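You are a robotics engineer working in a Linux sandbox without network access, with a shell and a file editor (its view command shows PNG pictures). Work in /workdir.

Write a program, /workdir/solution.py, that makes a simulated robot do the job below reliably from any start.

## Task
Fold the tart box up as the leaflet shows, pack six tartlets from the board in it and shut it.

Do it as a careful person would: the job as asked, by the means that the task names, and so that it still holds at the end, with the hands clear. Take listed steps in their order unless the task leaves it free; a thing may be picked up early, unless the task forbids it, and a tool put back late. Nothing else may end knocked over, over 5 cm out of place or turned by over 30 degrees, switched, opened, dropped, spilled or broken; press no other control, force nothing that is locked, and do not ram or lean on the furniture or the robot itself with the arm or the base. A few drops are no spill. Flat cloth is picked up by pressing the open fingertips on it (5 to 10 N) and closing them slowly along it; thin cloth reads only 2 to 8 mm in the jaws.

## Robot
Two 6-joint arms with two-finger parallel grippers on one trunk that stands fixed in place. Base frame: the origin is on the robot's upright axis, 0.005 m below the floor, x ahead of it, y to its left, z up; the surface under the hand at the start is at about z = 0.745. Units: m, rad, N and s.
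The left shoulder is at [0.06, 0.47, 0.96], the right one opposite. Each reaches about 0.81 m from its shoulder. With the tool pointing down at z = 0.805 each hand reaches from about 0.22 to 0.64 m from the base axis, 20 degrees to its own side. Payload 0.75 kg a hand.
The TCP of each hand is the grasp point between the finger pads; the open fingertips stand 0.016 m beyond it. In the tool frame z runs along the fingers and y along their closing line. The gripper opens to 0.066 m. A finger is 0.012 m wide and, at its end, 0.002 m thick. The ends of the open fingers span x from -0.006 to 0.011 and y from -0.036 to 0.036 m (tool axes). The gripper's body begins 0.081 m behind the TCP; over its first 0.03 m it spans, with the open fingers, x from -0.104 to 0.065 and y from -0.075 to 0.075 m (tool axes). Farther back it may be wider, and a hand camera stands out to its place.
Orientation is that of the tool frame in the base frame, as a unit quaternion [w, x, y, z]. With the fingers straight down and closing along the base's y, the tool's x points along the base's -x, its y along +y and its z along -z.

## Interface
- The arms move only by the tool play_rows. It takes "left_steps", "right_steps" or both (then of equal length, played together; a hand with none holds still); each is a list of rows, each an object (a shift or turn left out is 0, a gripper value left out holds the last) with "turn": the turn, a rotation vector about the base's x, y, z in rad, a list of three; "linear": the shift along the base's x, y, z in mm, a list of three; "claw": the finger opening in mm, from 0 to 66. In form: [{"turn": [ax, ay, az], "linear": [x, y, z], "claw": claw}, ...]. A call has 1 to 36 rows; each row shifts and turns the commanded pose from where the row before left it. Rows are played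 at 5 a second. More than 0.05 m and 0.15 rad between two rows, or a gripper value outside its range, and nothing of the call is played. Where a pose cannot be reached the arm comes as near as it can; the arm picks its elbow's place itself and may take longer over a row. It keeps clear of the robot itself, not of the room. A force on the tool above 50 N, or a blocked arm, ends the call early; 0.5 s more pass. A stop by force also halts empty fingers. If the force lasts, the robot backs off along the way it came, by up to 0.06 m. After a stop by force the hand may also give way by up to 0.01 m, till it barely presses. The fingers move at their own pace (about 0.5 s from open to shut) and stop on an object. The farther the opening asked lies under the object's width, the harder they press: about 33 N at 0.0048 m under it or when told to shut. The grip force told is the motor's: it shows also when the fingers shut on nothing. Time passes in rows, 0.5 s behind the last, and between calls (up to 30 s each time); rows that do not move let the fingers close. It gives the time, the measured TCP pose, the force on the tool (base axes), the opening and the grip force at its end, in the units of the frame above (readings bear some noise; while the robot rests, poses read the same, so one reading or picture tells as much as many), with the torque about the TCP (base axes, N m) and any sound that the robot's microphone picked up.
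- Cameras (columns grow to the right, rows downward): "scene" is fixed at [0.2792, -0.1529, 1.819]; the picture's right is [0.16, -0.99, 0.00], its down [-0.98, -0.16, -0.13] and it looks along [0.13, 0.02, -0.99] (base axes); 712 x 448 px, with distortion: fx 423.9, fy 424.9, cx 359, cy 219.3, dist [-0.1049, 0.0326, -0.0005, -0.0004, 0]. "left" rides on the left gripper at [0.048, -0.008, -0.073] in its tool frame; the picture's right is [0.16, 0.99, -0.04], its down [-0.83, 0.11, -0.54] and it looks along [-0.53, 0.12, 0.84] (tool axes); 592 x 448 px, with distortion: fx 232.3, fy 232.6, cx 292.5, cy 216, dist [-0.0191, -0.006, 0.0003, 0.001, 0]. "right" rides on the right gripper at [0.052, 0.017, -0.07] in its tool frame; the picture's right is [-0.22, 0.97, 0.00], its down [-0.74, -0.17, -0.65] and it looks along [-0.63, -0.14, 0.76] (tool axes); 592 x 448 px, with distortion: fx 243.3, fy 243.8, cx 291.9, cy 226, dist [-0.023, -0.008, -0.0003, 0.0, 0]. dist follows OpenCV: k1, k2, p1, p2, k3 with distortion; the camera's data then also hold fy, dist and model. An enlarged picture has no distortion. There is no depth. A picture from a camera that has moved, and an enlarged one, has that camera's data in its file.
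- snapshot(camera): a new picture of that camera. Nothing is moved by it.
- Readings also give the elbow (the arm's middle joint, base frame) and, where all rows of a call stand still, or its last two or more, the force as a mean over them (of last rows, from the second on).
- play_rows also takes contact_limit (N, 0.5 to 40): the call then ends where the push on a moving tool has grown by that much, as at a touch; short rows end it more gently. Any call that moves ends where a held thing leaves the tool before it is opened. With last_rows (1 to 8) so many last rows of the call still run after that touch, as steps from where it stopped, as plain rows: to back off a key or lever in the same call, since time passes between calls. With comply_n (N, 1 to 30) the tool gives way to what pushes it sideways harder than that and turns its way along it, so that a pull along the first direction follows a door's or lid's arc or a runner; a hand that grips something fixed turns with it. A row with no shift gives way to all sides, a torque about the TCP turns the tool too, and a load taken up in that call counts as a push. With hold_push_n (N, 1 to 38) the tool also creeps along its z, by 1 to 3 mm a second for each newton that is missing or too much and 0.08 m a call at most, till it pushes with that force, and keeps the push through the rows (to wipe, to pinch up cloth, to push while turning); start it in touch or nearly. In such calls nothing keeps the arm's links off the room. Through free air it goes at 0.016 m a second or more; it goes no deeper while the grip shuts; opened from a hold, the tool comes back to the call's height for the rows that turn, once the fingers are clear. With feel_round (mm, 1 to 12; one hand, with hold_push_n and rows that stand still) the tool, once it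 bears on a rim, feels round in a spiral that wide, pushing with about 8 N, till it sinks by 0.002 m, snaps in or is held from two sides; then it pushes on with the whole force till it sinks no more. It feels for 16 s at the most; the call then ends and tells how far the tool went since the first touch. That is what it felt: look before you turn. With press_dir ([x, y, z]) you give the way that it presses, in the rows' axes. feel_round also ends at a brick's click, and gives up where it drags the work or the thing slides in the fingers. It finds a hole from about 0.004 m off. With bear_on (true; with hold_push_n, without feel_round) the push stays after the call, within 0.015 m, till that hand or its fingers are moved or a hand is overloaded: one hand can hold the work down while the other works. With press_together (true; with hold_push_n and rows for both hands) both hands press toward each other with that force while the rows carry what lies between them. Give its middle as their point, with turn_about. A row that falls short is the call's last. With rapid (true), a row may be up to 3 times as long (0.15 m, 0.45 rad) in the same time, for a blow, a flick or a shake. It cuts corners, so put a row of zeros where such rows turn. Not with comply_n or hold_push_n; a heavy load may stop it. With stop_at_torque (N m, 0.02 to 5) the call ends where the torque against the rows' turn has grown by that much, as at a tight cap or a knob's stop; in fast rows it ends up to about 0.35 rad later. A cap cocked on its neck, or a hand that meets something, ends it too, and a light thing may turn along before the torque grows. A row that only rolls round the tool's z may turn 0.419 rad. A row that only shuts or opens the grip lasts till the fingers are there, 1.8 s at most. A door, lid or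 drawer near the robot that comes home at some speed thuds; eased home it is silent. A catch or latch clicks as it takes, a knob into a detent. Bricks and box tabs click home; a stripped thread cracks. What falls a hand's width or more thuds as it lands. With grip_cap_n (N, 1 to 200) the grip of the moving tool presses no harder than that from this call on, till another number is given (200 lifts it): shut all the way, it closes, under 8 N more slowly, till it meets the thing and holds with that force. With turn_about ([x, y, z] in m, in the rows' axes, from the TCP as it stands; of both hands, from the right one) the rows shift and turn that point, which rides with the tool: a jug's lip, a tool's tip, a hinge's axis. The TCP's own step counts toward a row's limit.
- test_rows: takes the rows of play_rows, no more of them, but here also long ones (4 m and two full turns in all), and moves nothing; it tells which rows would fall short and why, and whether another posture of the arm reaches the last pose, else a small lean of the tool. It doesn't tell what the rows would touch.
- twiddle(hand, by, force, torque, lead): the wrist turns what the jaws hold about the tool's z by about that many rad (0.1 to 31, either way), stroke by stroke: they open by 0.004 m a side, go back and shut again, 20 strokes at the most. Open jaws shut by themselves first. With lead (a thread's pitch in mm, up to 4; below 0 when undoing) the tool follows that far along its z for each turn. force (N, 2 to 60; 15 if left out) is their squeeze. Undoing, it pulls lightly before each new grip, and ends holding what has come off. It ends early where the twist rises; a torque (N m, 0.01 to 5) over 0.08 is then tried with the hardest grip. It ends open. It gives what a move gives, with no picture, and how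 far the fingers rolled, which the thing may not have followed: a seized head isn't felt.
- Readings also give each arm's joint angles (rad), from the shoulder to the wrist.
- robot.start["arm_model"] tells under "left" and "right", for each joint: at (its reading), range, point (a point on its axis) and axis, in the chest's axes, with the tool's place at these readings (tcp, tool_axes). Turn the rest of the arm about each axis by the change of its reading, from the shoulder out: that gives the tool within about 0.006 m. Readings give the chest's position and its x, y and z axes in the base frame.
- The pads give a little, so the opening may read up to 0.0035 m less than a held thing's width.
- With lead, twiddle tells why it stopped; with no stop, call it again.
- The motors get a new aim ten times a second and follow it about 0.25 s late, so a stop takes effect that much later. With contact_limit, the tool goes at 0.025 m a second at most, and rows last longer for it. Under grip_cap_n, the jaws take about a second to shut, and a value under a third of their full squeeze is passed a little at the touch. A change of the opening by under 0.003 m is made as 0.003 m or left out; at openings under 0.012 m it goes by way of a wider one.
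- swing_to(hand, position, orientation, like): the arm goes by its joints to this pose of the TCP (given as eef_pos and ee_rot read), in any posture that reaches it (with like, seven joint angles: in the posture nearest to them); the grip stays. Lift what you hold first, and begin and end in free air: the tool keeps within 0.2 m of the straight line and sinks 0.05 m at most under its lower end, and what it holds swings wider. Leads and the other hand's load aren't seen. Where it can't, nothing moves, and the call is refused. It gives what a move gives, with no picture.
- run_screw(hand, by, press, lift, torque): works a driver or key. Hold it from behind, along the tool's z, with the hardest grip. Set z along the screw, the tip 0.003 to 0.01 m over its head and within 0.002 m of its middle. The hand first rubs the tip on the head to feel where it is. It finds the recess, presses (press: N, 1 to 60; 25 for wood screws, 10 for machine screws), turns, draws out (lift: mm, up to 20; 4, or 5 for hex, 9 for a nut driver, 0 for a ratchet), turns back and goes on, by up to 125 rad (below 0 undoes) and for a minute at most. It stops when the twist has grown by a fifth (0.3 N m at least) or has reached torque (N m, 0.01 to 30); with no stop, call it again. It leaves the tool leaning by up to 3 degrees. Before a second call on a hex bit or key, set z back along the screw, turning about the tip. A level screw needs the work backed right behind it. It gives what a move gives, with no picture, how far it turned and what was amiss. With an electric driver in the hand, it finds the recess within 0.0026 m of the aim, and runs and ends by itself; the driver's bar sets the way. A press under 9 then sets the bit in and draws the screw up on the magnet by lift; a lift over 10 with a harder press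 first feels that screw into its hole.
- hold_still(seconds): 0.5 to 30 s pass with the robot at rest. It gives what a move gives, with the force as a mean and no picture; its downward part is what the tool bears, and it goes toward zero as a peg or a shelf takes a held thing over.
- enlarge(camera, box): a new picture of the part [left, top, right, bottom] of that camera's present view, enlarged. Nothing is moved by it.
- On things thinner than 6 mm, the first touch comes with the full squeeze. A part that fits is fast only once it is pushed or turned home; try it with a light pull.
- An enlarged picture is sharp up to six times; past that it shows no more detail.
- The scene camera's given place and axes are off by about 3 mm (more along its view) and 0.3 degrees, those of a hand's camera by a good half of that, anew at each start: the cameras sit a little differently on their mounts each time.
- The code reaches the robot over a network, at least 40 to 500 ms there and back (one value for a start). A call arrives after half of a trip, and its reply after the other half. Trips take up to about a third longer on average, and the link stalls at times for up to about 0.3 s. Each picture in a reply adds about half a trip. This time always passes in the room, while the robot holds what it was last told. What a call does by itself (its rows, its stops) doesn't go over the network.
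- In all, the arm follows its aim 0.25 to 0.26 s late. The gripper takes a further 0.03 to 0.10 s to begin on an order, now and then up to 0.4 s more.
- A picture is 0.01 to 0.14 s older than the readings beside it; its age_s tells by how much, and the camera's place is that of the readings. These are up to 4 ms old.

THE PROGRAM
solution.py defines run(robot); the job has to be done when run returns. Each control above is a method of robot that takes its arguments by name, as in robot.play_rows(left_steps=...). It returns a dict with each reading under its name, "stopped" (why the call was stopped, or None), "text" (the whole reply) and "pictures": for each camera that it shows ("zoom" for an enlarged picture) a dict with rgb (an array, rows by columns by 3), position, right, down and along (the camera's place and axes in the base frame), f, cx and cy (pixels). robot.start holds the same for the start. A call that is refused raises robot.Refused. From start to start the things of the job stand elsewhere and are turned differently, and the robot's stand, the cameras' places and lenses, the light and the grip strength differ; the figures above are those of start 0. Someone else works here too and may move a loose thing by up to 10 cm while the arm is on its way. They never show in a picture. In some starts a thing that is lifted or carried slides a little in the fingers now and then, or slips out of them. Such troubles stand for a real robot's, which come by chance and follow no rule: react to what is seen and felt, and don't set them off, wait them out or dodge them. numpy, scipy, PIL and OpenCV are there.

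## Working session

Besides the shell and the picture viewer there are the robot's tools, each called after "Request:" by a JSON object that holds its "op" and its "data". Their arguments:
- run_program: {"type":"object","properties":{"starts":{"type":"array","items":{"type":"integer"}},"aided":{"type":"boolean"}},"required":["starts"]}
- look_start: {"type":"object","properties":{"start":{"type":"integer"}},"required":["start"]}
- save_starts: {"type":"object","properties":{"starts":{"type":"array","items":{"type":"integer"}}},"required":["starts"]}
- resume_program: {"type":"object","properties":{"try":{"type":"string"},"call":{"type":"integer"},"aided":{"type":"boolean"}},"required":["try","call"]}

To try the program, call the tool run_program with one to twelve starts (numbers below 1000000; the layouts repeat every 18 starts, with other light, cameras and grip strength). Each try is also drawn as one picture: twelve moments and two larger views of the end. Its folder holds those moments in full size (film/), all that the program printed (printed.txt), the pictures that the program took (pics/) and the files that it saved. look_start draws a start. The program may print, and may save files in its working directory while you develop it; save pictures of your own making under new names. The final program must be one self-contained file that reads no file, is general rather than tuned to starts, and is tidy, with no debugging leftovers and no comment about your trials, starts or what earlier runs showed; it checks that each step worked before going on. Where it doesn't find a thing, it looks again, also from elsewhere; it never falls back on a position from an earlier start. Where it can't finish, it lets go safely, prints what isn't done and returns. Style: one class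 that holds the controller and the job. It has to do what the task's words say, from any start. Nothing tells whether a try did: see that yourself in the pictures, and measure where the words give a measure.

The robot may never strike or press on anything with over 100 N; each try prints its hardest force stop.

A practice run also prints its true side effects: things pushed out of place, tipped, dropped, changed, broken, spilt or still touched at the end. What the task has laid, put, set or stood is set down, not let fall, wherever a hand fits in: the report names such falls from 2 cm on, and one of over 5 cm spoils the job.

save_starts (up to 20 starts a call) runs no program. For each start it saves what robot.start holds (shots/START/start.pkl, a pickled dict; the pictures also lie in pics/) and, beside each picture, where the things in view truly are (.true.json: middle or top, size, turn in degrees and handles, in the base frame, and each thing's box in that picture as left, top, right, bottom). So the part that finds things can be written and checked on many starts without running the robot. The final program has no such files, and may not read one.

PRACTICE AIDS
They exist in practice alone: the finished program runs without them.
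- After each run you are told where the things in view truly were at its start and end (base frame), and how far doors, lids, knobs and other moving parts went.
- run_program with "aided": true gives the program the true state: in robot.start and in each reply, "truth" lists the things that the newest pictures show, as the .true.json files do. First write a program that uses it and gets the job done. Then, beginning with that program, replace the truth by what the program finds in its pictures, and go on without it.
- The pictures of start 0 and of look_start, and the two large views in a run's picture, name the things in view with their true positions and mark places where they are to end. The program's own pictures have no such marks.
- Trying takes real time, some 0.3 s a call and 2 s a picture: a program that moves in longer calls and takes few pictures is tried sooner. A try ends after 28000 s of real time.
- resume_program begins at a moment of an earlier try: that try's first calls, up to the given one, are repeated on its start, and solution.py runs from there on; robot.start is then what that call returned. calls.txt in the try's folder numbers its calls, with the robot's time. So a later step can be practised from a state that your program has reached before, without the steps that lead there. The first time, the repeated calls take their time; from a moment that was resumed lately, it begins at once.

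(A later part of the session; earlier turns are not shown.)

```bash
cd /workdir && c(){ sed -E 's/\)\([-0-9. ]+\)/)/' | cut -c1-150; }; sed -n '/mark front/,/mark back/p' runs/122_start211/out.txt | grep -v " pry:" | c; for r in runs/122_*; do echo ${r#runs/} $(sed -n '/mark flat/,/mark back/p' $r/out.txt | grep "bw~" | cut -d')' -f2-) "|" $(sed -n '/mark packed/,$p' $r/out.txt | grep -m1 "bw~" | cut -d')' -f2-); done; ls runs/122_start211/film; grep -n "^27[0-7]\|^26[7-9]" runs/122_start211/calls.txt | cut -c1-80
```

```text
== mark front 160 t=444
goal back [404. 200.   0.] [96.]
164 look (-0 1 -1)  314/98 
168 look (-0 -0 -0)  259/78 
175 look (1 -2 -0) lbe~90 rbe~95 307/99 lbe=90 rbe=89
edge lbe 90.0 0.229
edge rbe 89.0 0.218
== mark be 175 t=508
178 look (0 0 0) rlw~-0 425/95 
edge rlw 84.0 0.008
187 look (-6 -2 2) rlw~26 397/161 box=0
edge rlw 17.0 0.059
196 look (-0 -0 -0) rlw~61 391/159 
edge rlw 55.0 0.184
204 look (-1 -1 -0) rlw~80 336/115 rlw=75
edge rlw 77.0 0.136
207 look (0 1 0) rlw~80 389/164 
edge rlw 74.0 0.198
215 look (-1 -1 -0) rlw~99 336/108 rlw=94
edge rlw 96.0 0.186
218 look (1 1 0) llw~2 565/173 
edge llw 86.0 0.009
230 look (3 -1 -0) llw~62 520/223 box=0
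edge llw 62.0 0.126
238 look (-1 1 -0) llw~127 317/106 llw=94
edge llw 95.0 0.248
241 look (0 0 0) lf~2 380/122 
edge lf 89.0 0.006
  !! ['stopped in row 1 (left hand): the held thing left the tool; the commanded pose is now the measured one']
256 look (0 -5 0) lf~61 353/129 box=0
edge lf 57.0 0.168
264 look (-0 0 -0) lf~66 308/95 lf=63
== mark flat 264 t=754
267 look (-2 -0 -0)  260/90 
277 look (4 -2 -0) bw~15 207/166 lf=54 l=20
== mark back 277 t=797
122_start200 bw~18 310/102 box=(2 -0 1) bw=27 lf=50 l=-1 | bw~16 l~8 lf~59 318/90
122_start201 bw~20 247/128 l=-1 bw=28 lf=49 | bw~27 l~-1 lf~50 334/48
122_start202 bw~26 302/110 box=(1 2 0) fw=89 lf=53 l=-1 bw=27 | bw~24 l~2 lf~73 304/106
122_start203 bw~23 281/120 bw=27 lf=54 l=-1 | bw~27 l~-1 lf~58 269/108
122_start204 bw~23 278/114 ls=90 bw=26 llw=94 l=-1 lf=54 | bw~28 l~-3 lf~55 354/50
122_start205 bw~23 326/80 bw=26 lf=55 l=-1 | bw~20 l~4 lf~58 350/70
122_start206 bw~25 335/85 bw=26 l=-1 lf=55 | bw~16 l~11 lf~65 259/159
122_start207 |
122_start208 |
122_start209 bw~25 275/93 bw=26 l=-1 lf=51 | bw~27 l~-2 lf~65 308/147
122_start210 bw~14 322/108 bw=26 lf=55 l=-1 bw~14 318/112 bw=27 l=-2 bw~14 309/118 lbe=90 | bw~25 l~-4 lf~71 337/80
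122_start211 bw~15 207/166 lf=54 l=20 | bw~-5 l~25 lf~55 345/64
00_0s.png
01_36s.png
02_83s.png
03_200s.png
04_309s.png
05_462s.png
06_643s.png
07_797s.png
08_944s.png
09_1128s.png
10_1260s.png
11_1355s.png
267:267 764.2 s enlarge
268:268 765.6 s play_rows
269:269 769.9 s play_rows
270:270 770.8 s play_rows
271:271 772.9 s play_rows
272:272 773.9 s play_rows
273:273 781.8 s play_rows
274:274 787.1 s play_rows
275:275 790.0 s play_rows
276:276 796.9 s play_rows
277:277 797.0 s enlarge
```

```bash
cd /workdir && wc src/* && cat mk.sh && cat src/a_head.py src/b_vis.py
```

```text
  170  1008  7051 src/a_head.py
  121   887  6184 src/b_vis.py
  401  2790 22509 src/c_ctl.py
  238  1502 13674 src/d_see.py
   80   625  5275 src/e_plan.py
  142  1086  8766 src/f_flap.py
  169  1232  9897 src/g_front.py
   73   488  3852 src/h_back.py
  171  1155 10533 src/i_pack.py
  119   773  6626 src/j_shut.py
   38   134  1448 src/k_run.py
 1722 11680 95815 total
#!/bin/bash
# usage: mk.sh exp.py [run-number mark]   (dev build; with run+mark embeds the saved state for resume_program)
cd /workdir; cat src/[a-w]_*.py dev/harness.py $1 > solution.py
if [ -n "$2" ]; then python3 - <<P >> solution.py
import zlib,glob,pickle,sys
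d=sorted(glob.glob('runs/$2*'))[0]; b=open(d+'/state_$3.pkl','rb').read(); print('STATE=%r'%b); print(d,pickle.loads(zlib.decompress(b))['n'],file=sys.stderr)
P
fi
python3 -m py_compile solution.py
"""Fold the tart box, pack six tartlets in it and shut it."""
import re

import cv2
import numpy as np
from scipy.spatial.transform import Rotation


def vec(*values):
    return np.array(values, float)


def unit(v):
    v = np.asarray(v, float)
    return v / (np.linalg.norm(v, axis=-1, keepdims=True) + 1e-12)


def sin(degrees):
    return np.sin(np.radians(degrees))


def cos(degrees):
    return np.cos(np.radians(degrees))


def bearing(v):
    return np.degrees(np.arctan2(v[1], v[0]))


def turn(rotation_vector):
    return cv2.Rodrigues(np.asarray(rotation_vector, float))[0]


def about(axis, degrees):
    return turn(np.radians(degrees) * np.asarray(axis, float))


def rotvec(matrix):
    return Rotation.from_matrix(matrix).as_rotvec()


def tool_axes(along, closing):
    """The tool's orientation from the way its fingers point and the line they close on."""
    z = unit(along)
    y = unit(closing - z * (closing @ z))
    return np.c_[np.cross(y, z), y, z]


X, Y, Z = np.eye(3)
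HANDS = ("left", "right")

# The arms. All lengths in this program are in mm.
SHOULDER = {"left": vec(60, 470, 960), "right": vec(60, -470, 960)}
JOINT_SIGN = {"left": vec(-1, 1, 1, -1, 1, -1), "right": np.ones(6)}
UPPER_ARM, FOREARM, HAND, ELBOW_CRANK = 305.85, 300.0, 199.8, 0.196
JOINT_LOW = vec(-3.054, -1.815, 0.26, -3.054, 0.26, -3.054)      # elbow and wrist stay short of straight
JOINT_HIGH = vec(3.054, 1.22, 3.106, 3.054, 2.199, 3.054)
JOINT_GIVE = 0.05                                               # how far past these a joint may stray
JOINT_STICTION = vec(3.8, 12.5, 8.5, 3, 2.5, 5) / 1000          # rad
JOINT_STIFFNESS = vec(90, 235, 220, 70, 130, 25) * 1000         # N mm / rad


def forward(hand, q):
    """The TCP's place and axes, and the Jacobian of its place and turn."""
    swivel = turn(Z * q[0])
    elbow = SHOULDER[hand] + swivel @ turn(Y * (q[1] + ELBOW_CRANK)) @ Z * UPPER_ARM
    forearm = swivel @ turn(Y * (q[1] + q[2])) @ turn(Z * q[3])
    wrist = elbow + forearm[:, 2] * FOREARM
    axes = forearm @ turn(Y * q[4]) @ turn(Z * q[5])
    tcp = wrist + axes[:, 2] * HAND
    spins = np.array([Z, swivel[:, 1], swivel[:, 1], forearm[:, 2], forearm[:, 1], axes[:, 2]])
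    pivots = np.array([SHOULDER[hand], SHOULDER[hand], elbow, wrist, wrist, wrist])
    return tcp, axes, spins, pivots


def inverse(hand, tcp, axes):
    """The joint angles for a TCP pose, or None beyond the arm's length."""
    wrist = tcp - axes[:, 2] * HAND - SHOULDER[hand]
    c = (wrist @ wrist - UPPER_ARM ** 2 - FOREARM ** 2) / (2 * UPPER_ARM * FOREARM)
    if abs(c) > 1:
        return None
    bend = np.arccos(c)
    swivel = np.arctan2(wrist[1], wrist[0])
    lift = np.arctan2(np.hypot(*wrist[:2]), wrist[2]) - np.arctan2(FOREARM * np.sin(bend), UPPER_ARM + FOREARM * c)
    m = (turn(Z * swivel) @ turn(Y * (lift + bend))).T @ axes
    return vec(swivel, lift - ELBOW_CRANK, bend + ELBOW_CRANK, np.arctan2(m[1, 2], m[0, 2]),
               np.arccos(np.clip(m[2, 2], -1, 1)), np.arctan2(m[2, 1], -m[2, 0]))


# The blank, laid flat: x runs across it, y from the front wall to the lid, and the origin is under the
# middle of the base. Each panel: its parent, the way out over its crease, the crease's distance, its corners.
CARD = 3.2


def strip(near_half, near, far_half, far):
    return [(-near_half, near), (near_half, near), (far_half, far), (-far_half, far)]


PANELS = {
    "base": (None, Y, 0, strip(96.5, -86.5, 96.5, 86.5)),
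    "front wall": ("base", -Y, 86.5, strip(98.1, -86.5, 98.1, -133.5)),
    "wall top": ("front wall", -Y, 133.5, strip(93.8, -133.5, 93.5, -140.5)),
    "inner wall": ("wall top", -Y, 140.5, strip(93.5, -140.5, 90.8, -185.3)),
    "back wall": ("base", Y, 86.5, strip(96.6, 86.5, 96.6, 134.3)),
    "lid": ("back wall", Y, 134.3, strip(92.7, 134.3, 92.7, 297)),
    "lid flap": ("lid", Y, 297, strip(87.6, 297, 75.3, 336)),
}
SIDES = {-1: "left", 1: "right"}
for _sign, _side in SIDES.items():
    for _name, _parent, _out, _crease, _corners in (
            ("side", "base", X * _sign, 96.5, [(96.5, -83.5), (143.7, -83.5), (143.7, 83.5), (96.5, 83.5)]),
            ("front ear", _side + " side", -Y, 83.3, [(100.3, -83.3), (100.3, -143), (131.4, -143), (141.7, -123.2), (141.7, -83.3)]),
            ("back ear", _side + " side", Y, 83.3, [(100.3, 83.3), (100.3, 138), (131.5, 138), (141.7, 117.8), (141.7, 83.3)]),
            ("tab", "inner wall", -Y, 185.3, [(35.5, -185.3), (38, -188.3), (68.5, -188.3), (71, -185.3)]),
            ("lid wing", "lid", X * _sign, 92.7, [(92.7, 138), (107, 146.7), (115, 155), (123.3, 167.5), (131.3, 183.5),
                                                 (131.3, 275), (92.7, 290.5)])):
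        PANELS[_side + " " + _name] = (_parent, _out, _crease, [(x * _sign, y) for x, y in _corners])
LID_ANGLES = {"back wall": 3, "lid": 6, "lid flap": 8}
LID_SHUT, LID_SPRUNG = (90, 90, 90), (53, 52, 55)
LID_HOLDS = [(sense, aside) for sense in (1, -1) for aside in (0, 10, 20, -10)]
SIDE_WALLS = ("left side", "right side")
FRONT_STEPS = SIDE_WALLS + ("left front ear", "right front ear", "front")
CREASES = [name for name in PANELS if name != "base" and not name.endswith("tab")]


def rest_angle(folded):
    """What is left of a fold when the card has sprung back."""
    return 0.63 * (folded - 12)


def on_lid(above, span):
    """A fingertip's y and z on the lid, `span` from its crease, when it is `above` degrees from shut."""
    return vec(86.5, 49.4) + span * vec(-cos(above), sin(above)) + 2.6 * vec(sin(above), cos(above))


def on_lid_flap(above, folded, span=29):
    return on_lid(above, 162.7) - on_lid(above, 0) + on_lid(above - folded, span)


def panel_frames(angles):
    """For each panel, the turn and shift that take it from the flat blank to the box with these crease angles."""
    frames = {"base": (np.eye(3), np.zeros(3))}
    for name, (parent, out, crease, _) in list(PANELS.items())[1:]:
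        axes, shift = frames[parent]
        if angles.get(name):
            fold, pivot = about(vec(out[1], -out[0], 0), angles[name]), out * crease + Z * CARD / 2
            axes, shift = axes @ fold, shift + axes @ (pivot - fold @ pivot)
        frames[name] = axes, shift
    return frames


def panel_edges(corners):
    """Start, end and outward normal of each edge of a convex panel, halfway through the card."""
    start = np.c_[corners, np.full(len(corners), CARD / 2)]
    end = np.roll(start, -1, 0)
    out = unit(np.cross(end - start, Z))
    return start, end, out * np.sign(((start - start.mean(0)) * out).sum(1))[:, None]


def rim_points(spacing=4.0):
    """Points along all panels' edges: panel number, place and outward normal."""
    found = []
    for number, panel in enumerate(PANELS.values()):
        for a, b, out in zip(*panel_edges(panel[3])):
            count = int(np.linalg.norm(b - a) / spacing) - 1
            found += [(number, a + (b - a) * (k + 1) / (count + 1), out) for k in range(count)]
    return [np.array(column) for column in zip(*found)]


RIM_PANEL, RIM_POINT, RIM_OUT = rim_points()


def project(picture, points):
    """Pixels of points given in the camera's own axes."""
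    depth = np.maximum(points[..., 2], 1)
    x, y = points[..., 0] / depth, points[..., 1] / depth
    k = picture.get("dist", np.zeros(5))
    r2 = np.minimum(x * x + y * y, 4)
    radial = 1 + r2 * (k[0] + r2 * (k[1] + r2 * k[4]))
    x, y = (x * radial + 2 * k[2] * x * y + k[3] * (r2 + 2 * x * x),
            y * radial + 2 * k[3] * x * y + k[2] * (r2 + 2 * y * y))
    return np.stack([picture["cx"] + picture["f"] * x, picture["cy"] + picture.get("fy", picture["f"]) * y], -1)


def sample(image, pixels):
    pixels = pixels.astype(np.float32)
    return cv2.remap(image, pixels[..., 0], pixels[..., 1], cv2.INTER_LINEAR)


def greenness(colours):
    return np.log((colours[..., 1] + 8) / (colours[..., 0] + 8))


def yellowness(colours):
    return (colours[..., :2].min(-1) - colours[..., 2]) / (colours[..., :2].max(-1) + 20)


def place_points(frames, panel, points):
    axes, shifts = (np.array(column) for column in zip(*frames.values()))
    return np.einsum("nij,nj->ni", axes[panel], points) + shifts[panel]


def meets_box(frames, eye, rays):
    """Which of the rays from the eye (box frame) meet the box."""
    hit = np.zeros(len(rays), bool)
    for name, (axes, shift) in frames.items():
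        start, _, out = panel_edges(PANELS[name][3])
        origin, ways = (eye - shift) @ axes, rays @ axes
        for level in (0, CARD / 2, CARD):
            at = origin + ways * ((level - origin[2]) / (ways[:, 2] + 1e-9))[:, None]
            hit |= (at @ out.T - (start * out).sum(1) < 0.2).all(1)
    return hit


def match_outline(picture, eye, axes, angles, reach):
    """Look, within `reach` pixels of the box's expected outline, for where card borders on table.

    eye and axes are the camera's, in the box frame. Returns the outline's points (panel, flat place), the pixels and
    normals found for them, and how many points that should have shown were missed.
    """
    frames = panel_frames(angles)
    turned = np.array([frame[0] for frame in frames.values()])[RIM_PANEL]
    middle = place_points(frames, RIM_PANEL, RIM_POINT)
    out = np.einsum("nij,nj->ni", turned, RIM_OUT)
    across = unit(np.cross(middle - eye, np.cross(out, turned[:, :, 2])))
    across *= np.sign((across * out).sum(1))[:, None]
    flat = RIM_POINT + Z * CARD / 2 * np.sign((across * turned[:, :, 2]).sum(1))[:, None]
    rays = place_points(frames, RIM_PANEL, flat) - eye
    far = np.linalg.norm(rays, axis=1)[:, None]
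    pixel = project(picture, rays @ axes)
    height, width = picture["rgb"].shape[:2]
    keep = (rays @ axes[:, 2] > 0.5 * far[:, 0]) & (pixel > 4).all(1) & (pixel < (width - 5, height - 5)).all(1)
    for step in (2, 5):
        keep[keep] = ~meets_box(frames, eye, (rays + across * far * step / picture["f"])[keep])
    if keep.sum() < 5:
        return None
    tangent = unit(project(picture, (rays + np.cross(out, turned[:, :, 2])) @ axes) - pixel)
    normal = np.c_[tangent[:, 1], -tangent[:, 0]]
    normal *= np.sign(((project(picture, (rays + across) @ axes) - pixel) * normal).sum(1))[:, None]
    pixel, normal = pixel[keep], normal[keep]

    steps = np.arange(-reach - 4, reach + 4.1, 0.5)
    colours = sample(picture["smooth"], pixel[:, None] + normal[:, None] * steps[:, None])
    band = cv2.blur(colours, (5, 1))
    inner, outer = band[:, 2:-14], band[:, 14:-2]
    level = np.percentile(colours[..., 1], 90)
    rise = greenness(outer) - greenness(inner)
    valid = (rise > 0.07) & (inner[..., 1] > 0.42 * level) & (inner[..., 0] > 0.8 * outer[..., 0]) & (outer[..., 1] > 0.25 * level)
    if valid.any():
        valid &= greenness(inner) > np.median(greenness(inner)[valid]) - 0.13
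    white = cv2.GaussianBlur(colours[..., 0] - 0.5 * colours[..., 1], (5, 1), 1)
    fall = (white[:, 6:-10] - white[:, 10:-6]) / (inner[..., 1] + 20)
    best = np.clip((fall * valid).argmax(1), 1, fall.shape[1] - 2)
    rows = np.arange(len(best))
    a, b, c = fall[rows, best - 1], fall[rows, best], fall[rows, best + 1]
    found = valid[rows, best] & (b >= np.maximum(a, c)) & (b > 0.02)
    offset = steps[best + 8] + 0.25 * (a - c) / np.minimum(a - 2 * b + c, -1e-9)
    missed = ~found & (colours[:, len(steps) // 2 - 8:len(steps) // 2 + 9, 1].min(1) > 0.42 * level)
    return dict(panel=RIM_PANEL[keep][found], flat=flat[keep][found], normal=normal[found],
                pixel=(pixel + normal * offset[:, None])[found], missed=missed.sum())


def outline_errors(picture, eye, axes, angles, match):
    points = place_points(panel_frames(angles), match["panel"], match["flat"])
    return ((project(picture, (points - eye) @ axes) - match["pixel"]) * match["normal"]).sum(1)


def fit_outline(pictures, model, start, spread, reaches, prior=None):
    """Adjust parameters till the box's outline fits the pictures.

    model(parameters, picture) gives the camera's place and axes in the box frame, and the crease angles. `spread` is
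    how far each parameter may be from `prior`. Returns the parameters, and how many outline points fit and don't.
    """
    x = np.array(start, float)
    prior = x.copy() if prior is None else prior
    for reach in reaches:
        matches = [(picture, match_outline(picture, *model(x, picture), reach)) for picture in pictures]
        matches = [(picture, match) for picture, match in matches if match]

        def errors(p):
            return np.concatenate([[]] + [outline_errors(picture, *model(p, picture), match) for picture, match in matches])

        error = errors(x)
        slope = np.array([(errors(x + step * 1e-3) - error) * 1e3 for step in np.diag(spread)]).T
        for scale in (reach, reach / 2, reach / 3, reach / 4):
            weight = 1 / (1 + (error / scale) ** 2) ** 2 / max(1, reach / 4) ** 2
            normal_matrix = slope.T @ (slope * weight[:, None]) + np.eye(len(x))
            change = -np.linalg.solve(normal_matrix, slope.T @ (weight * error) + (x - prior) / spread)
            x, error = x + change * spread, error + slope @ change
    close = abs(errors(x)) < 1.5
    return x, close.sum(), (~close).sum() + sum(match["missed"] for _, match in matches)
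```

```bash
cd /workdir && cat src/c_ctl.py src/d_see.py
```

```text
class Trouble(Exception):
    """A step did not go as it should."""


def gravity_sag(hand, q):
    """How far each joint gives under the arm's weight."""
    _, axes, spins, pivots = forward(hand, q)
    links = (unit(pivots[2] - pivots[1]), unit(pivots[3] - pivots[2]), axes[:, 2])
    gives = (vec(0, 13, 0, 0, 0, 0), vec(0, 9, 10, 0, 0, 0), vec(0, 3, 3, 6, 6, 0))
    return (sum(spins @ np.cross(link, -Z) * give for link, give in zip(links, gives)) + vec(0, 0, 3, 0, 2, 0)) / 1000


def waypoint(at, axes, claw, finger=0, gap=None, push=(0, 0, 0), speed=20.0):
    """A fingertip (finger -1 or 1, 0 for midway) at a place, pushing with a force, reached at `speed` mm a row."""
    tip = vec(3, finger * ((claw if gap is None else gap) / 2 + 1), 16)
    return dict(tcp=at - axes @ tip, axes=axes, tip=tip, claw=float(claw), push=np.asarray(push, float), speed=speed)


def backed(point, by, claw):
    return dict(point, tcp=point["tcp"] - point["axes"][:, 2] * by, claw=claw, push=np.zeros(3), speed=20.0)


def shifted(point, by, **changes):
    return dict(point, tcp=point["tcp"] + by, **changes)


def taking(point, opening):
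    """The way in to pinch something at a waypoint."""
    return [backed(point, 50, opening), backed(point, 0, opening)] + [backed(point, 0, 0)] * 4


def leaving(point):
    """The way to ease a pinch and draw back."""
    return [backed(point, 0, claw) for claw in (0, 8, 14, 24, 24)] + [backed(point, 45, 24)]


def pinching(way, opening):
    return taking(way[0], opening) + way + leaving(way[-1])


BOARD, TARTLET_HEIGHT, TARTLET_RADIUS, FILLING_RADIUS = 12.0, 22.0, 25.0, 19.8
FILLING_FIT = 0.63      # a round shape that fits worse is no tartlet
TARTLET_GRIP = 44.0     # the opening at which the fingers hold a tartlet without denting it
CARRY_HEIGHT = 64.0     # of a tartlet's foot, which just clears the walls
SEATS = np.array([(x, y, CARD) for x in (0, 56, -56) for y in (33, -31)])
PLINTH_EDGE, PLINTH_TOP = 181.0, 875.0
BEYOND_REACH = 1000.0
HARDEST_PUSH = 41.0     # N, as the motors feel it
HAND_HULL = np.array([(x, y, z) for x, half, z in ((3, 36, 16), (-18, 22, -38), (24, 22, -38), (-25, 70, -75), (25, 70, -75), (-25, 70, -115),
                                                   (25, 70, -115), (-115, 25, -100), (-115, 25, -145), (50, 25, -70), (-30, 35, -200), (30, 35, -200))
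                      for y in (-half, half)], float)
HAND_BALLS = np.array([(3, 0, 0, 20), (0, -25, -45, 35), (0, 25, -45, 35), (0, -55, -95, 32), (0, 0, -95, 35), (0, 55, -95, 32),
                       (-85, 0, -122, 38), (57, 0, -78, 28), (0, 0, -150, 48), (0, 0, -200, 48)], float)
PARKING_SWIVELS = {"left": (47, -85), "right": (-25, -55, 85)}
WORK_AREA = np.array([(230, -380), (680, 560)], float)
LANE = (300.0, 410.0)
ARM_ERRORS = vec(*[2.5] * 6, 8, 8, 8, 1.5, 1.5, 1.5, 0.2, 0.2, 0.2)
CELL = 4.0
GRID = np.dstack(np.meshgrid(np.arange(60, 900, CELL), np.arange(-600, 1000, CELL), indexing="ij"))


def on_grid(image, places):
    cells = np.clip(np.round((places[..., :2] - GRID[0, 0]) / CELL).astype(int), 0, np.array(image.shape[:2]) - 1)
    return image[cells[..., 0], cells[..., 1]]


def depth_in(mask):
    return CELL * cv2.distanceTransform(mask.astype(np.uint8), cv2.DIST_L2, 5)


def on_boxes(boxes, x, y):
    """Where a point of the box lies on the table, for each of several places of the box."""
    c, s = cos(boxes[:, 2]), sin(boxes[:, 2])
    return boxes[:, :2] + np.c_[x * c - y * s, x * s + y * c]


def finger_room(point, posts):
    """How far the fingers are from upright posts (x, y, top, radius)."""
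    skin = np.array([(3 + (5.5 + 0.39 * up) * across, side * (point["claw"] / 2 + 2 + 0.36 * up), 16 - up)
                     for up in (0, 7, 14, 26, 38, 50) for across in (-1, 0, 1) for side in (-1, 1)])
    away = (point["tcp"] + skin @ point["axes"].T)[:, None] - posts[:, :3]
    return np.maximum(np.linalg.norm(away[..., :2], axis=2) - posts[:, 3], away[..., 2]).min()


def hand_balls(way):
    return np.array([point["tcp"] + HAND_BALLS[:, :3] @ point["axes"].T for point in way])


def room_between(left, right):
    return (np.linalg.norm(left[:, None, :, None] - right[None, :, None], axis=-1) - HAND_BALLS[:, 3:] - HAND_BALLS[:, 3]).min()


class TartBoxJob:
    def __init__(self, robot):
        self.robot = robot
        self.reading = robot.start
        self.errors = {hand: np.zeros(15) for hand in HANDS}    # joint zeros, base shift, camera shift and turn
        self.commanded = {hand: self.read_pose(hand) for hand in HANDS}
        self.wanted = {hand: self.pose(hand) for hand in HANDS}
        self.claw = {hand: None for hand in HANDS}
        self.push = {hand: np.zeros(3) for hand in HANDS}
        self.lead = {hand: np.outer((1, -1), JOINT_STICTION) for hand in HANDS}    # of the command, going up and down
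        self.heading = {hand: np.zeros(6) for hand in HANDS}
        self.vigour = dict.fromkeys(HANDS, 1.0)                 # the share of a wanted push that is given
        self.clicks = 0
        self.table = 745.0
        self.overview = self.picture("scene", robot.start)
        self.parking = {hand: self.parking_place(hand) for hand in HANDS}
        self.box = np.zeros(3)                                  # x, y, yaw
        self.angles = dict.fromkeys(CREASES, 0.0)
        self.heights = np.zeros(GRID.shape[:2])                 # of what else stands on the table
        self.support = self.board = np.zeros(GRID.shape[:2], np.uint8)
        self.filled = np.zeros(len(SEATS), bool)

    # ---- Arms

    def call(self, control, **arguments):
        reply = getattr(self.robot, control)(**arguments)
        if "left_eef_pos" in reply:
            self.reading = reply
            self.clicks += "".join(re.findall("heard.*", reply["text"])).count("click")
        return reply

    def read_pose(self, hand):
        w, x, y, z = self.reading[hand + "_ee_rot"]
        return np.array(self.reading[hand + "_eef_pos"]) * 1000, Rotation.from_quat([x, y, z, w]).as_matrix()

    def motors(self, hand):
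        coarse = np.delete(self.reading[hand + "_joint angles"], 2) * JOINT_SIGN[hand]
        fine = inverse(hand, *self.read_pose(hand))
        return fine if fine is not None and abs(fine - coarse).max() < 0.02 else coarse

    def pose(self, hand, motors=None, errors=None):
        """Where the TCP truly is."""
        errors = self.errors[hand] if errors is None else errors
        tcp, axes = forward(hand, (self.motors(hand) if motors is None else motors) + np.radians(errors[:6]))[:2]
        return tcp + errors[6:9], axes

    def lag(self, hand):
        """How far the hand is short of where it is wanted, in the box's axes."""
        return (self.wanted[hand][0] - self.pose(hand)[0]) @ self.box_frame()[1]

    def gap(self, hand):
        return float(np.clip(self.reading[hand + "_finger_gap"] * 1000, 0, 66))

    def tip_height(self, hand, finger=0):
        tcp, axes = self.pose(hand)
        return (tcp + axes @ vec(3, finger * (self.gap(hand) / 2 + 1), 16))[2] - self.table

    def joints(self, hand, tcp, axes, margin=0.0):
        """The motor angles that truly give this pose, or None where the arm can't take it."""
        q = inverse(hand, tcp - self.errors[hand][6:9], axes)
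        if q is None:
            return None
        q = q - np.radians(self.errors[hand][:6])
        return q if (q > JOINT_LOW + margin).all() and (q < JOINT_HIGH - margin).all() else None

    def shortfall(self, hand, point, margin=0.0):
        """How much too near the plinth or the things on the table the hand comes at a waypoint."""
        q = self.joints(hand, point["tcp"], point["axes"], margin)
        if q is None:
            return BEYOND_REACH
        tcp, axes = self.command(hand, q, point["push"])
        hulls = np.r_[point["tcp"] + HAND_HULL @ point["axes"].T, tcp + HAND_HULL @ axes.T]
        plinth = np.minimum(PLINTH_EDGE + 40 * margin - hulls[:, 0], PLINTH_TOP - hulls[:, 2])
        return max(plinth.max(), (5 + 60 * margin - self.headroom(point)) / 3, 0.0)

    def headroom(self, point):
        """How far the hand, but for its fingertips, is above the things on the table."""
        hull = point["tcp"] + HAND_HULL[2:] @ point["axes"].T
        return (hull[:, 2] - self.table - on_grid(self.heights, hull)).min()

    def can_reach(self, hand, point, margin=0.15):
        return not self.shortfall(hand, point, margin)

    def effort(self, hand, way):
        """How awkward a way is: out of reach, near the arm's limits, much leaning, or much turning of the wrist."""
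        shortfall = max(self.shortfall(hand, point) for point in way)
        if shortfall == BEYOND_REACH:
            return 20 * BEYOND_REACH
        swings = abs(np.diff([self.motors(hand)] + [self.joints(hand, point["tcp"], point["axes"]) for point in way], axis=0))
        if (swings[1:] > 1.5).any():
            return 10 * BEYOND_REACH
        tight = (not all(self.can_reach(hand, point) for point in way)) + np.interp(min(map(self.headroom, way)), (5, 14), (2, 0))
        lean = sum(np.hypot(*point["axes"][:2, 2]) for point in (way[0], way[-1]))
        return 100 * bool(shortfall) + 20 * (shortfall + tight + lean) + 3 * swings[0].max()

    def best_ways(self, keep_clear=(), **choices):
        """Of several ways for one hand or both: those of least effort that keep the hands apart."""
        ways = [choices.get(hand) or [[dict(tcp=self.wanted[hand][0], axes=self.wanted[hand][1], push=self.push[hand])]] for hand in HANDS]
        cost = np.add.outer(*([self.effort(hand, way) for way in own] for hand, own in zip(HANDS, ways)))
        room = np.array([[room_between(left, right) for right in map(hand_balls, ways[1])]
                         for left in (hand_balls([*way, *keep_clear]) for way in ways[0])])
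        best = np.unravel_index((cost + np.interp(room, (-100, 0, 25, 70), (3000, 110, 22, 0))).argmin(), cost.shape)
        if cost[best] > 100 or room[best] < 10: print("plan", round(cost[best]), round(room[best]))  # DEV
        if cost[best] >= 10 * BEYOND_REACH:
            raise Trouble("the box is out of reach")
        chosen = [own[k] for hand, own, k in zip(HANDS, ways, best) if hand in choices]
        return chosen if len(chosen) > 1 else chosen[0]

    def command(self, hand, q, push):
        """The pose to command so that the joints come to q, allowing for their sag, their friction and the push wanted."""
        lead = (self.lead[hand] * (1 + np.outer((1, -1), self.heading[hand]))).mean(0)
        if push.any():
            tcp, _, spins, pivots = forward(hand, q)
            levers, force = np.cross(spins, tcp - pivots), np.linalg.norm(push)
            friction = np.linalg.solve(np.c_[levers, spins], lead * JOINT_STIFFNESS)[:3] @ push / force
            lead = lead + levers @ push * np.clip((HARDEST_PUSH - friction) / force, 0.5, 1) * self.vigour[hand] / JOINT_STIFFNESS
        return forward(hand, np.clip(q - gravity_sag(hand, q) + lead, JOINT_LOW + 0.01, JOINT_HIGH - 0.03))[:2]

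    def play(self, commands, options):
        """Play as many of the commands (for each hand: place, axes, opening) as one call takes. Returns the rest, and why it stopped."""
        rows, done = {hand + "_steps": [] for hand in commands[0]}, []
        for number, command in enumerate(commands):
            steps = {hand: (tcp - self.commanded[hand][0], rotvec(axes @ self.commanded[hand][1].T)) for hand, (tcp, axes, _) in command.items()}
            count = int(max(max(np.linalg.norm(shift) / 49, np.linalg.norm(spin) / 0.148) for shift, spin in steps.values())) + 1
            if len(done) + count > 36:
                break
            for hand, (tcp, axes, claw) in command.items():
                row = {"linear": list(steps[hand][0] / count), "turn": list(steps[hand][1] / count)}
                rows[hand + "_steps"] += [row if claw in (None, self.claw[hand]) else dict(row, claw=claw)] + [row] * (count - 1)
                self.commanded[hand], self.claw[hand] = (tcp, axes), claw
            done += [number] * count
        reply = self.call("play_rows", **rows, **options)
        if reply["stopped"] or "out of reach" in reply["text"]:
            self.wake(*commands[0])
        if not reply["stopped"]:
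            return commands[done[-1] + 1:], None
        row = re.search(r"stopped in row (\d+)", reply["text"])
        return commands[done[:int(row[1]) if row else None][-1]:], reply["stopped"]

    def path(self, hand, way):
        """Joint angles, opening and push, row by row. A waypoint with no speed is reached by the joints' own way."""
        (tcp, axes), push = self.wanted[hand], self.push[hand]
        q = self.joints(hand, tcp, axes, -JOINT_GIVE)
        steps = [(self.motors(hand) if q is None else q, self.claw[hand], push)]
        for point in way:
            begin, q0 = tcp + axes @ point["tip"], steps[-1][0]
            shift, spin = point["tcp"] + point["axes"] @ point["tip"] - begin, rotvec(point["axes"] @ axes.T)
            q1 = self.joints(hand, point["tcp"], point["axes"], -JOINT_GIVE)
            if q1 is None:
                raise Trouble(f"the {hand} arm can't reach there")
            if point["speed"]:
                count = int(max(np.linalg.norm(shift) / point["speed"], np.linalg.norm(spin) / 0.1)) + 1
            else:
                count = int(max(np.linalg.norm(shift) / 40, np.linalg.norm(spin) / 0.13, abs(q1 - q0).max() / 0.18)) + 1
            eased = point is way[-1] and np.linalg.norm(shift) > 8 * count
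            for part in np.r_[1:count, [count - 0.4, count - 0.1] if eased else [], count] / count:
                now = turn(spin * part) @ axes
                q = self.joints(hand, begin + shift * part - now @ point["tip"], now, -JOINT_GIVE) if point["speed"] else q0 + (q1 - q0) * part
                if q is None or abs(q - steps[-1][0]).max() > 1:
                    raise Trouble(f"the {hand} arm can't follow that way")
                steps.append((q, point["claw"], push + (point["push"] - push) * part))
            tcp, axes, push = point["tcp"], point["axes"], point["push"]
        return steps

    def move(self, left=(), right=(), carrying=False, **options):
        """Take one hand or both through waypoints."""
        ways = {hand: list(way) for hand, way in zip(HANDS, (left, right)) if len(way)}
        paths = {hand: self.path(hand, way) for hand, way in ways.items()}
        tracks = {hand: [] for hand in ways}
        for hand, path in paths.items():
            if path[-1][1] != path[-2][1]:
                path.append(path[-1])
            # The fingers answer a row sooner than the arm does, so they are told a row later.
            for (q_before, claw, _), (q, _, push) in zip(path, path[1:]):
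                self.heading[hand] = np.clip(self.heading[hand] + (q - q_before) / 0.002, -1, 1)
                tracks[hand].append((*self.command(hand, q, push), claw))
            last = ways[hand][-1]
            self.wanted[hand], self.push[hand] = (last["tcp"], last["axes"]), last["push"]
< truncated lines 273-375 >
...   ways[hand] = [point for point in way if self.shortfall(hand, point) < BEYOND_REACH]
                try:
                    self.move(**ways)
                    self.park(hand)
                    break
                except Trouble as trouble:
                    print(f"The {hand} hand is held up: {trouble}")

    def wake(self, *loose):
        """Give both arms known commanded poses, which a stop resets. The loose hands stay where they are; others keep their aim."""
        def swing(hand):
            tcp, axes = self.commanded[hand]
            x, y, z, w = Rotation.from_matrix(axes).as_quat()
            try:
                return not self.call("swing_to", hand=hand, position=list(tcp / 1000), orientation=[w, x, y, z],
                                     like=list(self.reading[hand + "_joint angles"]))["stopped"]
            except self.robot.Refused:
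                print("REFUSED", hand)  # DEV
                self.commanded[hand] = self.read_pose(hand)
                return True

        for hand in loose:
            self.heading[hand], self.claw[hand] = np.zeros(6), None
            self.commanded[hand] = self.command(hand, self.motors(hand), np.zeros(3))
        for _ in range(3):
            if all(map(swing, HANDS)):
                return

    # ---- Seeing

    def picture(self, camera, reply=None):
        pictures = (reply or self.call("snapshot", camera=camera))["pictures"]
        picture = dict(pictures.get("zoom") or pictures[camera], camera=camera)
        picture["smooth"] = cv2.GaussianBlur(picture["rgb"].astype(np.float32), (0, 0), 0.7)
        eye, axes = np.array(picture["position"]) * 1000, np.c_[picture["right"], picture["down"], picture["along"]]
        if camera in HANDS:
            tcp, tool = self.read_pose(camera)
            picture["motors"], eye, axes = self.motors(camera), (eye - tcp) @ tool, tool.T @ axes
        picture["mount"] = eye, axes
        return picture

    def close_up(self, places, margin):
        """An enlarged scene picture of some places and their surroundings."""
        whole = self.overview
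        eye, axes = self.camera(whole)
        pixels = project(whole, (places - eye) @ axes)
        margin *= whole["f"] / (eye[2] - self.table)
        box = np.clip([pixels.min(0) - margin, pixels.max(0) + margin], 0, whole["rgb"].shape[1::-1])
        return self.picture("scene", self.call("enlarge", camera="scene", box=box.astype(int).ravel().tolist()))

    def camera(self, picture, errors=None):
        """The true place and axes of the camera that took a picture."""
        eye, axes = picture["mount"]
        if picture["camera"] not in HANDS:
            return eye, axes
        errors = self.errors[picture["camera"]] if errors is None else errors
        tcp, tool = self.pose(picture["camera"], picture["motors"], errors)
        return tcp + tool @ (eye + errors[9:12]), tool @ turn(np.radians(errors[12:])) @ axes

    def shadow(self, points):
        """The places on the table that these points hide from the scene camera."""
        eye = self.camera(self.overview)[0]
        return eye + (points - eye) * (eye[2] - self.table) / np.maximum(eye[2] - points[:, 2:], 1)

    def box_frame(self, box=None):
        x, y, yaw = self.box if box is None else box
        return vec(x, y, self.table), about(Z, yaw)

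    def box_outline(self):
        origin, axes = self.box_frame()
        return origin + place_points(panel_frames(self.angles), RIM_PANEL, RIM_POINT) @ axes.T

    def seen_from_box(self, camera, box=None):
        origin, axes = self.box_frame(box)
        return (camera[0] - origin) @ axes, axes.T @ camera[1]

    def top_view(self, picture, height=0.0, grid=GRID):
        """The picture laid onto a grid of places, at a height over the table."""
        eye, axes = self.camera(picture)
        points = (np.dstack([grid, np.full(grid.shape[:2], self.table + height)]) - eye) @ axes
        return sample(picture["smooth"], project(picture, points)) * (points[..., 2:] > 0.5 * np.linalg.norm(points, axis=2)[..., None])

    def table_and_card(self, picture):
        """Which cells of GRID show bare table, and which show something white."""
        view = self.top_view(picture)
        green, light = greenness(view), view[..., 1]
        middle = (abs(GRID - (470, 200)) < (200, 500)).all(2) & (light > 60)
        table_green = np.percentile(green[middle], 85)
        table_light = np.median(light[middle & (abs(green - table_green) < 0.04)])
        bright = middle & (light > table_light) & (green < table_green - 0.08) & (green > table_green - 0.4)
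        card_green = np.median(green[bright]) if bright.any() else table_green - 0.25
        share = (green - card_green) / (table_green - card_green)
        return (share > 0.55) & (light > 0.45 * table_light), (abs(share) < 0.45) & (light > 0.75 * table_light)

    def search_box(self, picture, within, turned):
        """The place and yaw, so near the present ones, at which the box's plan best covers something white with table around it."""
        table, card = (mask.astype(np.float32) for mask in self.table_and_card(picture))
        frames, best = panel_frames(self.angles), (-np.inf, None)
        for yaw in self.box[2] + np.arange(-turned, turned, 3):
            shape = np.zeros((191, 191), np.float32)
            for name, (axes, shift) in frames.items():
                corners = (panel_edges(PANELS[name][3])[0] @ axes.T + shift) @ about(Z, yaw).T
                cv2.fillConvexPoly(shape, np.round(corners[:, 1::-1] / CELL + 95).astype(np.int32), 1)
            border = cv2.dilate(shape, np.ones((9, 9))) - shape
            score = sum(cv2.filter2D(image, -1, kernel, borderType=cv2.BORDER_CONSTANT)
                        for image, kernel in ((0.3 * card - 2 * table, shape), (table - 3 * card, border)))
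            score[np.linalg.norm(GRID - self.box[:2], axis=2) > within] = -np.inf
            if score.max() > best[0]:
                best = score.max(), vec(*GRID[np.unravel_index(score.argmax(), score.shape)], yaw)
        return best[1]

    def find_blank(self):
        """Find the flat blank; its known size also gives the table's height."""
        def model(x, picture):
            eye, axes = self.seen_from_box(self.camera(picture), x[:3])
            return eye - Z * x[3], axes, {}

        table = self.table
        for view in self.searching_views():
            self.box = np.zeros(3)
            self.box = self.search_box(view, np.inf, 180)
            for enlarged in (False, True):
                picture = self.close_up(self.box_outline(), 25) if enlarged else self.picture("scene")
                x, good, bad = fit_outline([picture], model, np.r_[self.box, 0], vec(15, 15, 4, 8), (8, 5, 3, 2))
                self.box, self.table = x[:3], self.table + x[3]
            print("blank", self.box, round(self.table, 1), good, bad)  # DEV
            if good > 2 * bad + 50:
                return
            self.table = table
        raise Trouble("the flat box is not to be seen")

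    def calibration_views(self, hand, count):
        """Poses from which the hand's camera sees the blank, picked to tell the most about the arm's errors."""
        origin, box_axes = self.box_frame()
        marks = origin + RIM_POINT[(abs(RIM_POINT[:, :2] - (0, 75)) > (120, 255)).any(1)][::5] @ box_axes.T
        picture, random, options = self.picture(hand, self.robot.start), np.random.default_rng(0), []
        for _ in range(6000):
            at = vec(random.uniform(*LANE), origin[1] + random.uniform(-330, 330), self.table + random.uniform(100, 170))
            along = unit(origin + box_axes @ vec(random.uniform(-90, 90), random.uniform(-170, 300), 0) - at - Z * 90)
            point = waypoint(at, tool_axes(along, about(Z, random.uniform(0, 360))[0]), 66, speed=0)
            if along[2] > -cos(42) or at[0] - 200 * along[0] > LANE[1] + 50 or not self.can_reach(hand, point, 0.3):
                continue
            picture["motors"] = self.joints(hand, point["tcp"], point["axes"])
            cameras = [self.camera(picture, errors) for errors in np.r_[np.zeros((1, 15)), np.diag(ARM_ERRORS) / 100]]
            pixels = np.array([project(picture, (marks - eye) @ axes) for eye, axes in cameras])
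            shown = (abs(pixels[0] - (296, 105)) < (270, 85)).all(1) & (unit(marks - cameras[0][0]) @ cameras[0][1][:, 2] > 0.6)
            if shown.sum() >= 14:
                slope = (pixels[1:] - pixels[0])[:, shown].reshape(15, -1) * 100 / np.sqrt(shown.sum())
                options.append((slope @ slope.T, picture["motors"], point))
            if len(options) == 150:
                break
        known, chosen = np.eye(15), []
        for _ in range(min(count, len(options))):
            chosen.append(options.pop(int(np.argmax([np.linalg.slogdet(known + option[0])[1] for option in options]))))
            known += chosen[-1][0]
        q = self.motors(hand)
        while chosen:
            _, q, point = chosen.pop(int(np.argmin([abs(option[1] - q).max() for option in chosen])))
            yield point

    def calibrate(self, hand, count):
        """Learn the arm's errors from pictures of the flat blank."""
        def model(errors, picture):
            return *self.seen_from_box(self.camera(picture, errors)), {}

        pictures = []
        for point in list(self.calibration_views(hand, count)):
            self.travel(hand, point)
            pictures.append(self.picture(hand))
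        errors, good, bad = fit_outline(pictures, model, self.errors[hand], ARM_ERRORS, (40, 30, 20, 12, 6, 3, 3), np.zeros(15))
        self.errors[hand] = errors
        self.wanted[hand] = self.pose(hand)
        print(hand, errors.round(2), good, bad)  # DEV

    def at(self, place, along, closing, claw, box=None, push=(0, 0, 0), **more):
        """A waypoint given in the box's frame."""
        origin, axes = self.box_frame(box)
        return waypoint(origin + axes @ place, axes @ tool_axes(along, closing), claw, push=axes @ push, **more)

    def fit_box(self, pictures, loose):
        """The box's place and its loose creases' angles that fit the pictures, and how many outline points fit and don't."""
        def model(x, picture):
            return *self.seen_from_box(self.camera(picture), x[:3]), {**self.angles, **dict(zip(loose, x[3:]))}

        start = np.r_[self.box, [self.angles[name] for name in loose]]
        return fit_outline(pictures, model, start, vec(8, 8, 2, *loose.values()), (30, 20, 12, 8, 4, 3))

    def view_from_above(self, place, height):
        """A picture of a place on the table from the nearer hand's camera."""
        hand = min(HANDS, key=lambda name: np.linalg.norm(SHOULDER[name][:2] - place))
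        self.hover(hand, vec(*place, self.table), [about(Z, yaw)[0] for yaw in range(0, 360, 45)], height)
        picture = self.picture(hand)
        self.park(hand)
        return picture

    def searching_views(self):
        """Pictures of the whole table: from the scene camera, and then from a hand's if the hands are free."""
        yield self.picture("scene")
        yield self.picture("scene")
        if all(map(self.is_parked, HANDS)):
            yield self.view_from_above(vec(400, 200), 330)

    def look(self, loose=(), hands=()):
        """Correct the box's place, and the angles of the loose creases (name: how far each may be off).

        If no hand is on the box and it isn't where it was left, it is sought round about. Returns the pictures that were used.
        """
        def fit(bonus=0):
            pictures = [self.close_up(self.box_outline(), 40)] + [self.picture(hand) for hand in hands]
            x, good, bad = self.fit_box(pictures, loose)
            return dict(score=2 * good - bad + bonus, good=good, bad=bad, x=x, pictures=pictures)

        loose, before = dict(loose), self.box
        best, views = fit(60), self.searching_views()
        while best["good"] < 0.8 * best["bad"] + 10 and not np.any(list(self.push.values())) and (view := next(views, None)):
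            print("search", best["good"], best["bad"])  # DEV
            self.box = self.search_box(view, 220, 60)
            best, self.box = max(best, fit(), key=lambda found: found["score"]), before
        self.counts = best["good"], best["bad"]  # DEV
        if best["good"] < 0.3 * best["bad"] + 20:
            if all(map(self.is_parked, HANDS)):
                raise Trouble("the box is not to be seen")
        else:
            self.box = best["x"][:3]
            self.angles.update(zip(loose, best["x"][3:]))
        return best["pictures"]

    def edge_angle(self, picture, name, least_fit):
        """A flap's angle, from where its cut edge shows as a brown line. That of a flat flap doesn't show."""
        parent, out = PANELS[name][:2]
        edge = (RIM_PANEL == list(PANELS).index(name)) & (RIM_OUT @ (PANELS[parent][1] if name.endswith("ear") else out) > 0.5)
        eye, axes = self.seen_from_box(self.camera(picture))
        width = int(4 * picture["f"] / eye[2]) * 2 + 1
        brown = cv2.GaussianBlur(np.log((picture["smooth"][..., 0] + 8) / (picture["smooth"][..., 2] + 8)), (0, 0), width / 10)
        lines = cv2.GaussianBlur(cv2.morphologyEx(brown, cv2.MORPH_TOPHAT, np.ones((width, width))), (0, 0), width / 8)
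        angles = np.arange(-5.0, 126)
        points = np.array([place_points(panel_frames({**self.angles, name: angle}), RIM_PANEL[edge], RIM_POINT[edge]) for angle in angles])
        fit = sample(lines, project(picture, (points - eye) @ axes)).mean(1)
        print("edge", "".join(w[0] for w in name.split()), angles[fit.argmax()], round(fit.max(), 3))  # DEV
        return angles[fit.argmax()] if fit.max() > least_fit else 0.0

    def inspect(self, *flaps):
        """With the hands out of the way, see where the box is and how far these flaps stay folded."""
        self.park(*HANDS)
        picture = self.look(dict.fromkeys(flaps, 10))[0]
        for name in flaps:
            if name.endswith(("side", "ear", "wing")):
                middle = self.box_outline()[RIM_PANEL == list(PANELS).index(name), :2].mean(0)
                self.angles[name] = self.edge_angle(picture, name, 0.05) or self.edge_angle(self.view_from_above(middle, 180), name, 0.013)

    def insist(self, step, enough, *flaps):
        """Do a step again and again till its flaps are seen to stay folded far enough."""
        self.vigour = dict.fromkeys(HANDS, 1.0)
        for _ in range(3):
            unfolded = [name for name in flaps if self.angles[name] < enough]
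            if not unfolded:
                return
            try:
                step(*unfolded)
            except Trouble as trouble:
                print(f"Trouble folding the {unfolded[0]}: {trouble}")
                self.let_go()
            self.inspect(*flaps)
        if any(self.angles[name] < enough - 4 for name in flaps):
            raise Trouble(f"the {flaps[0]} won't stay folded")
```

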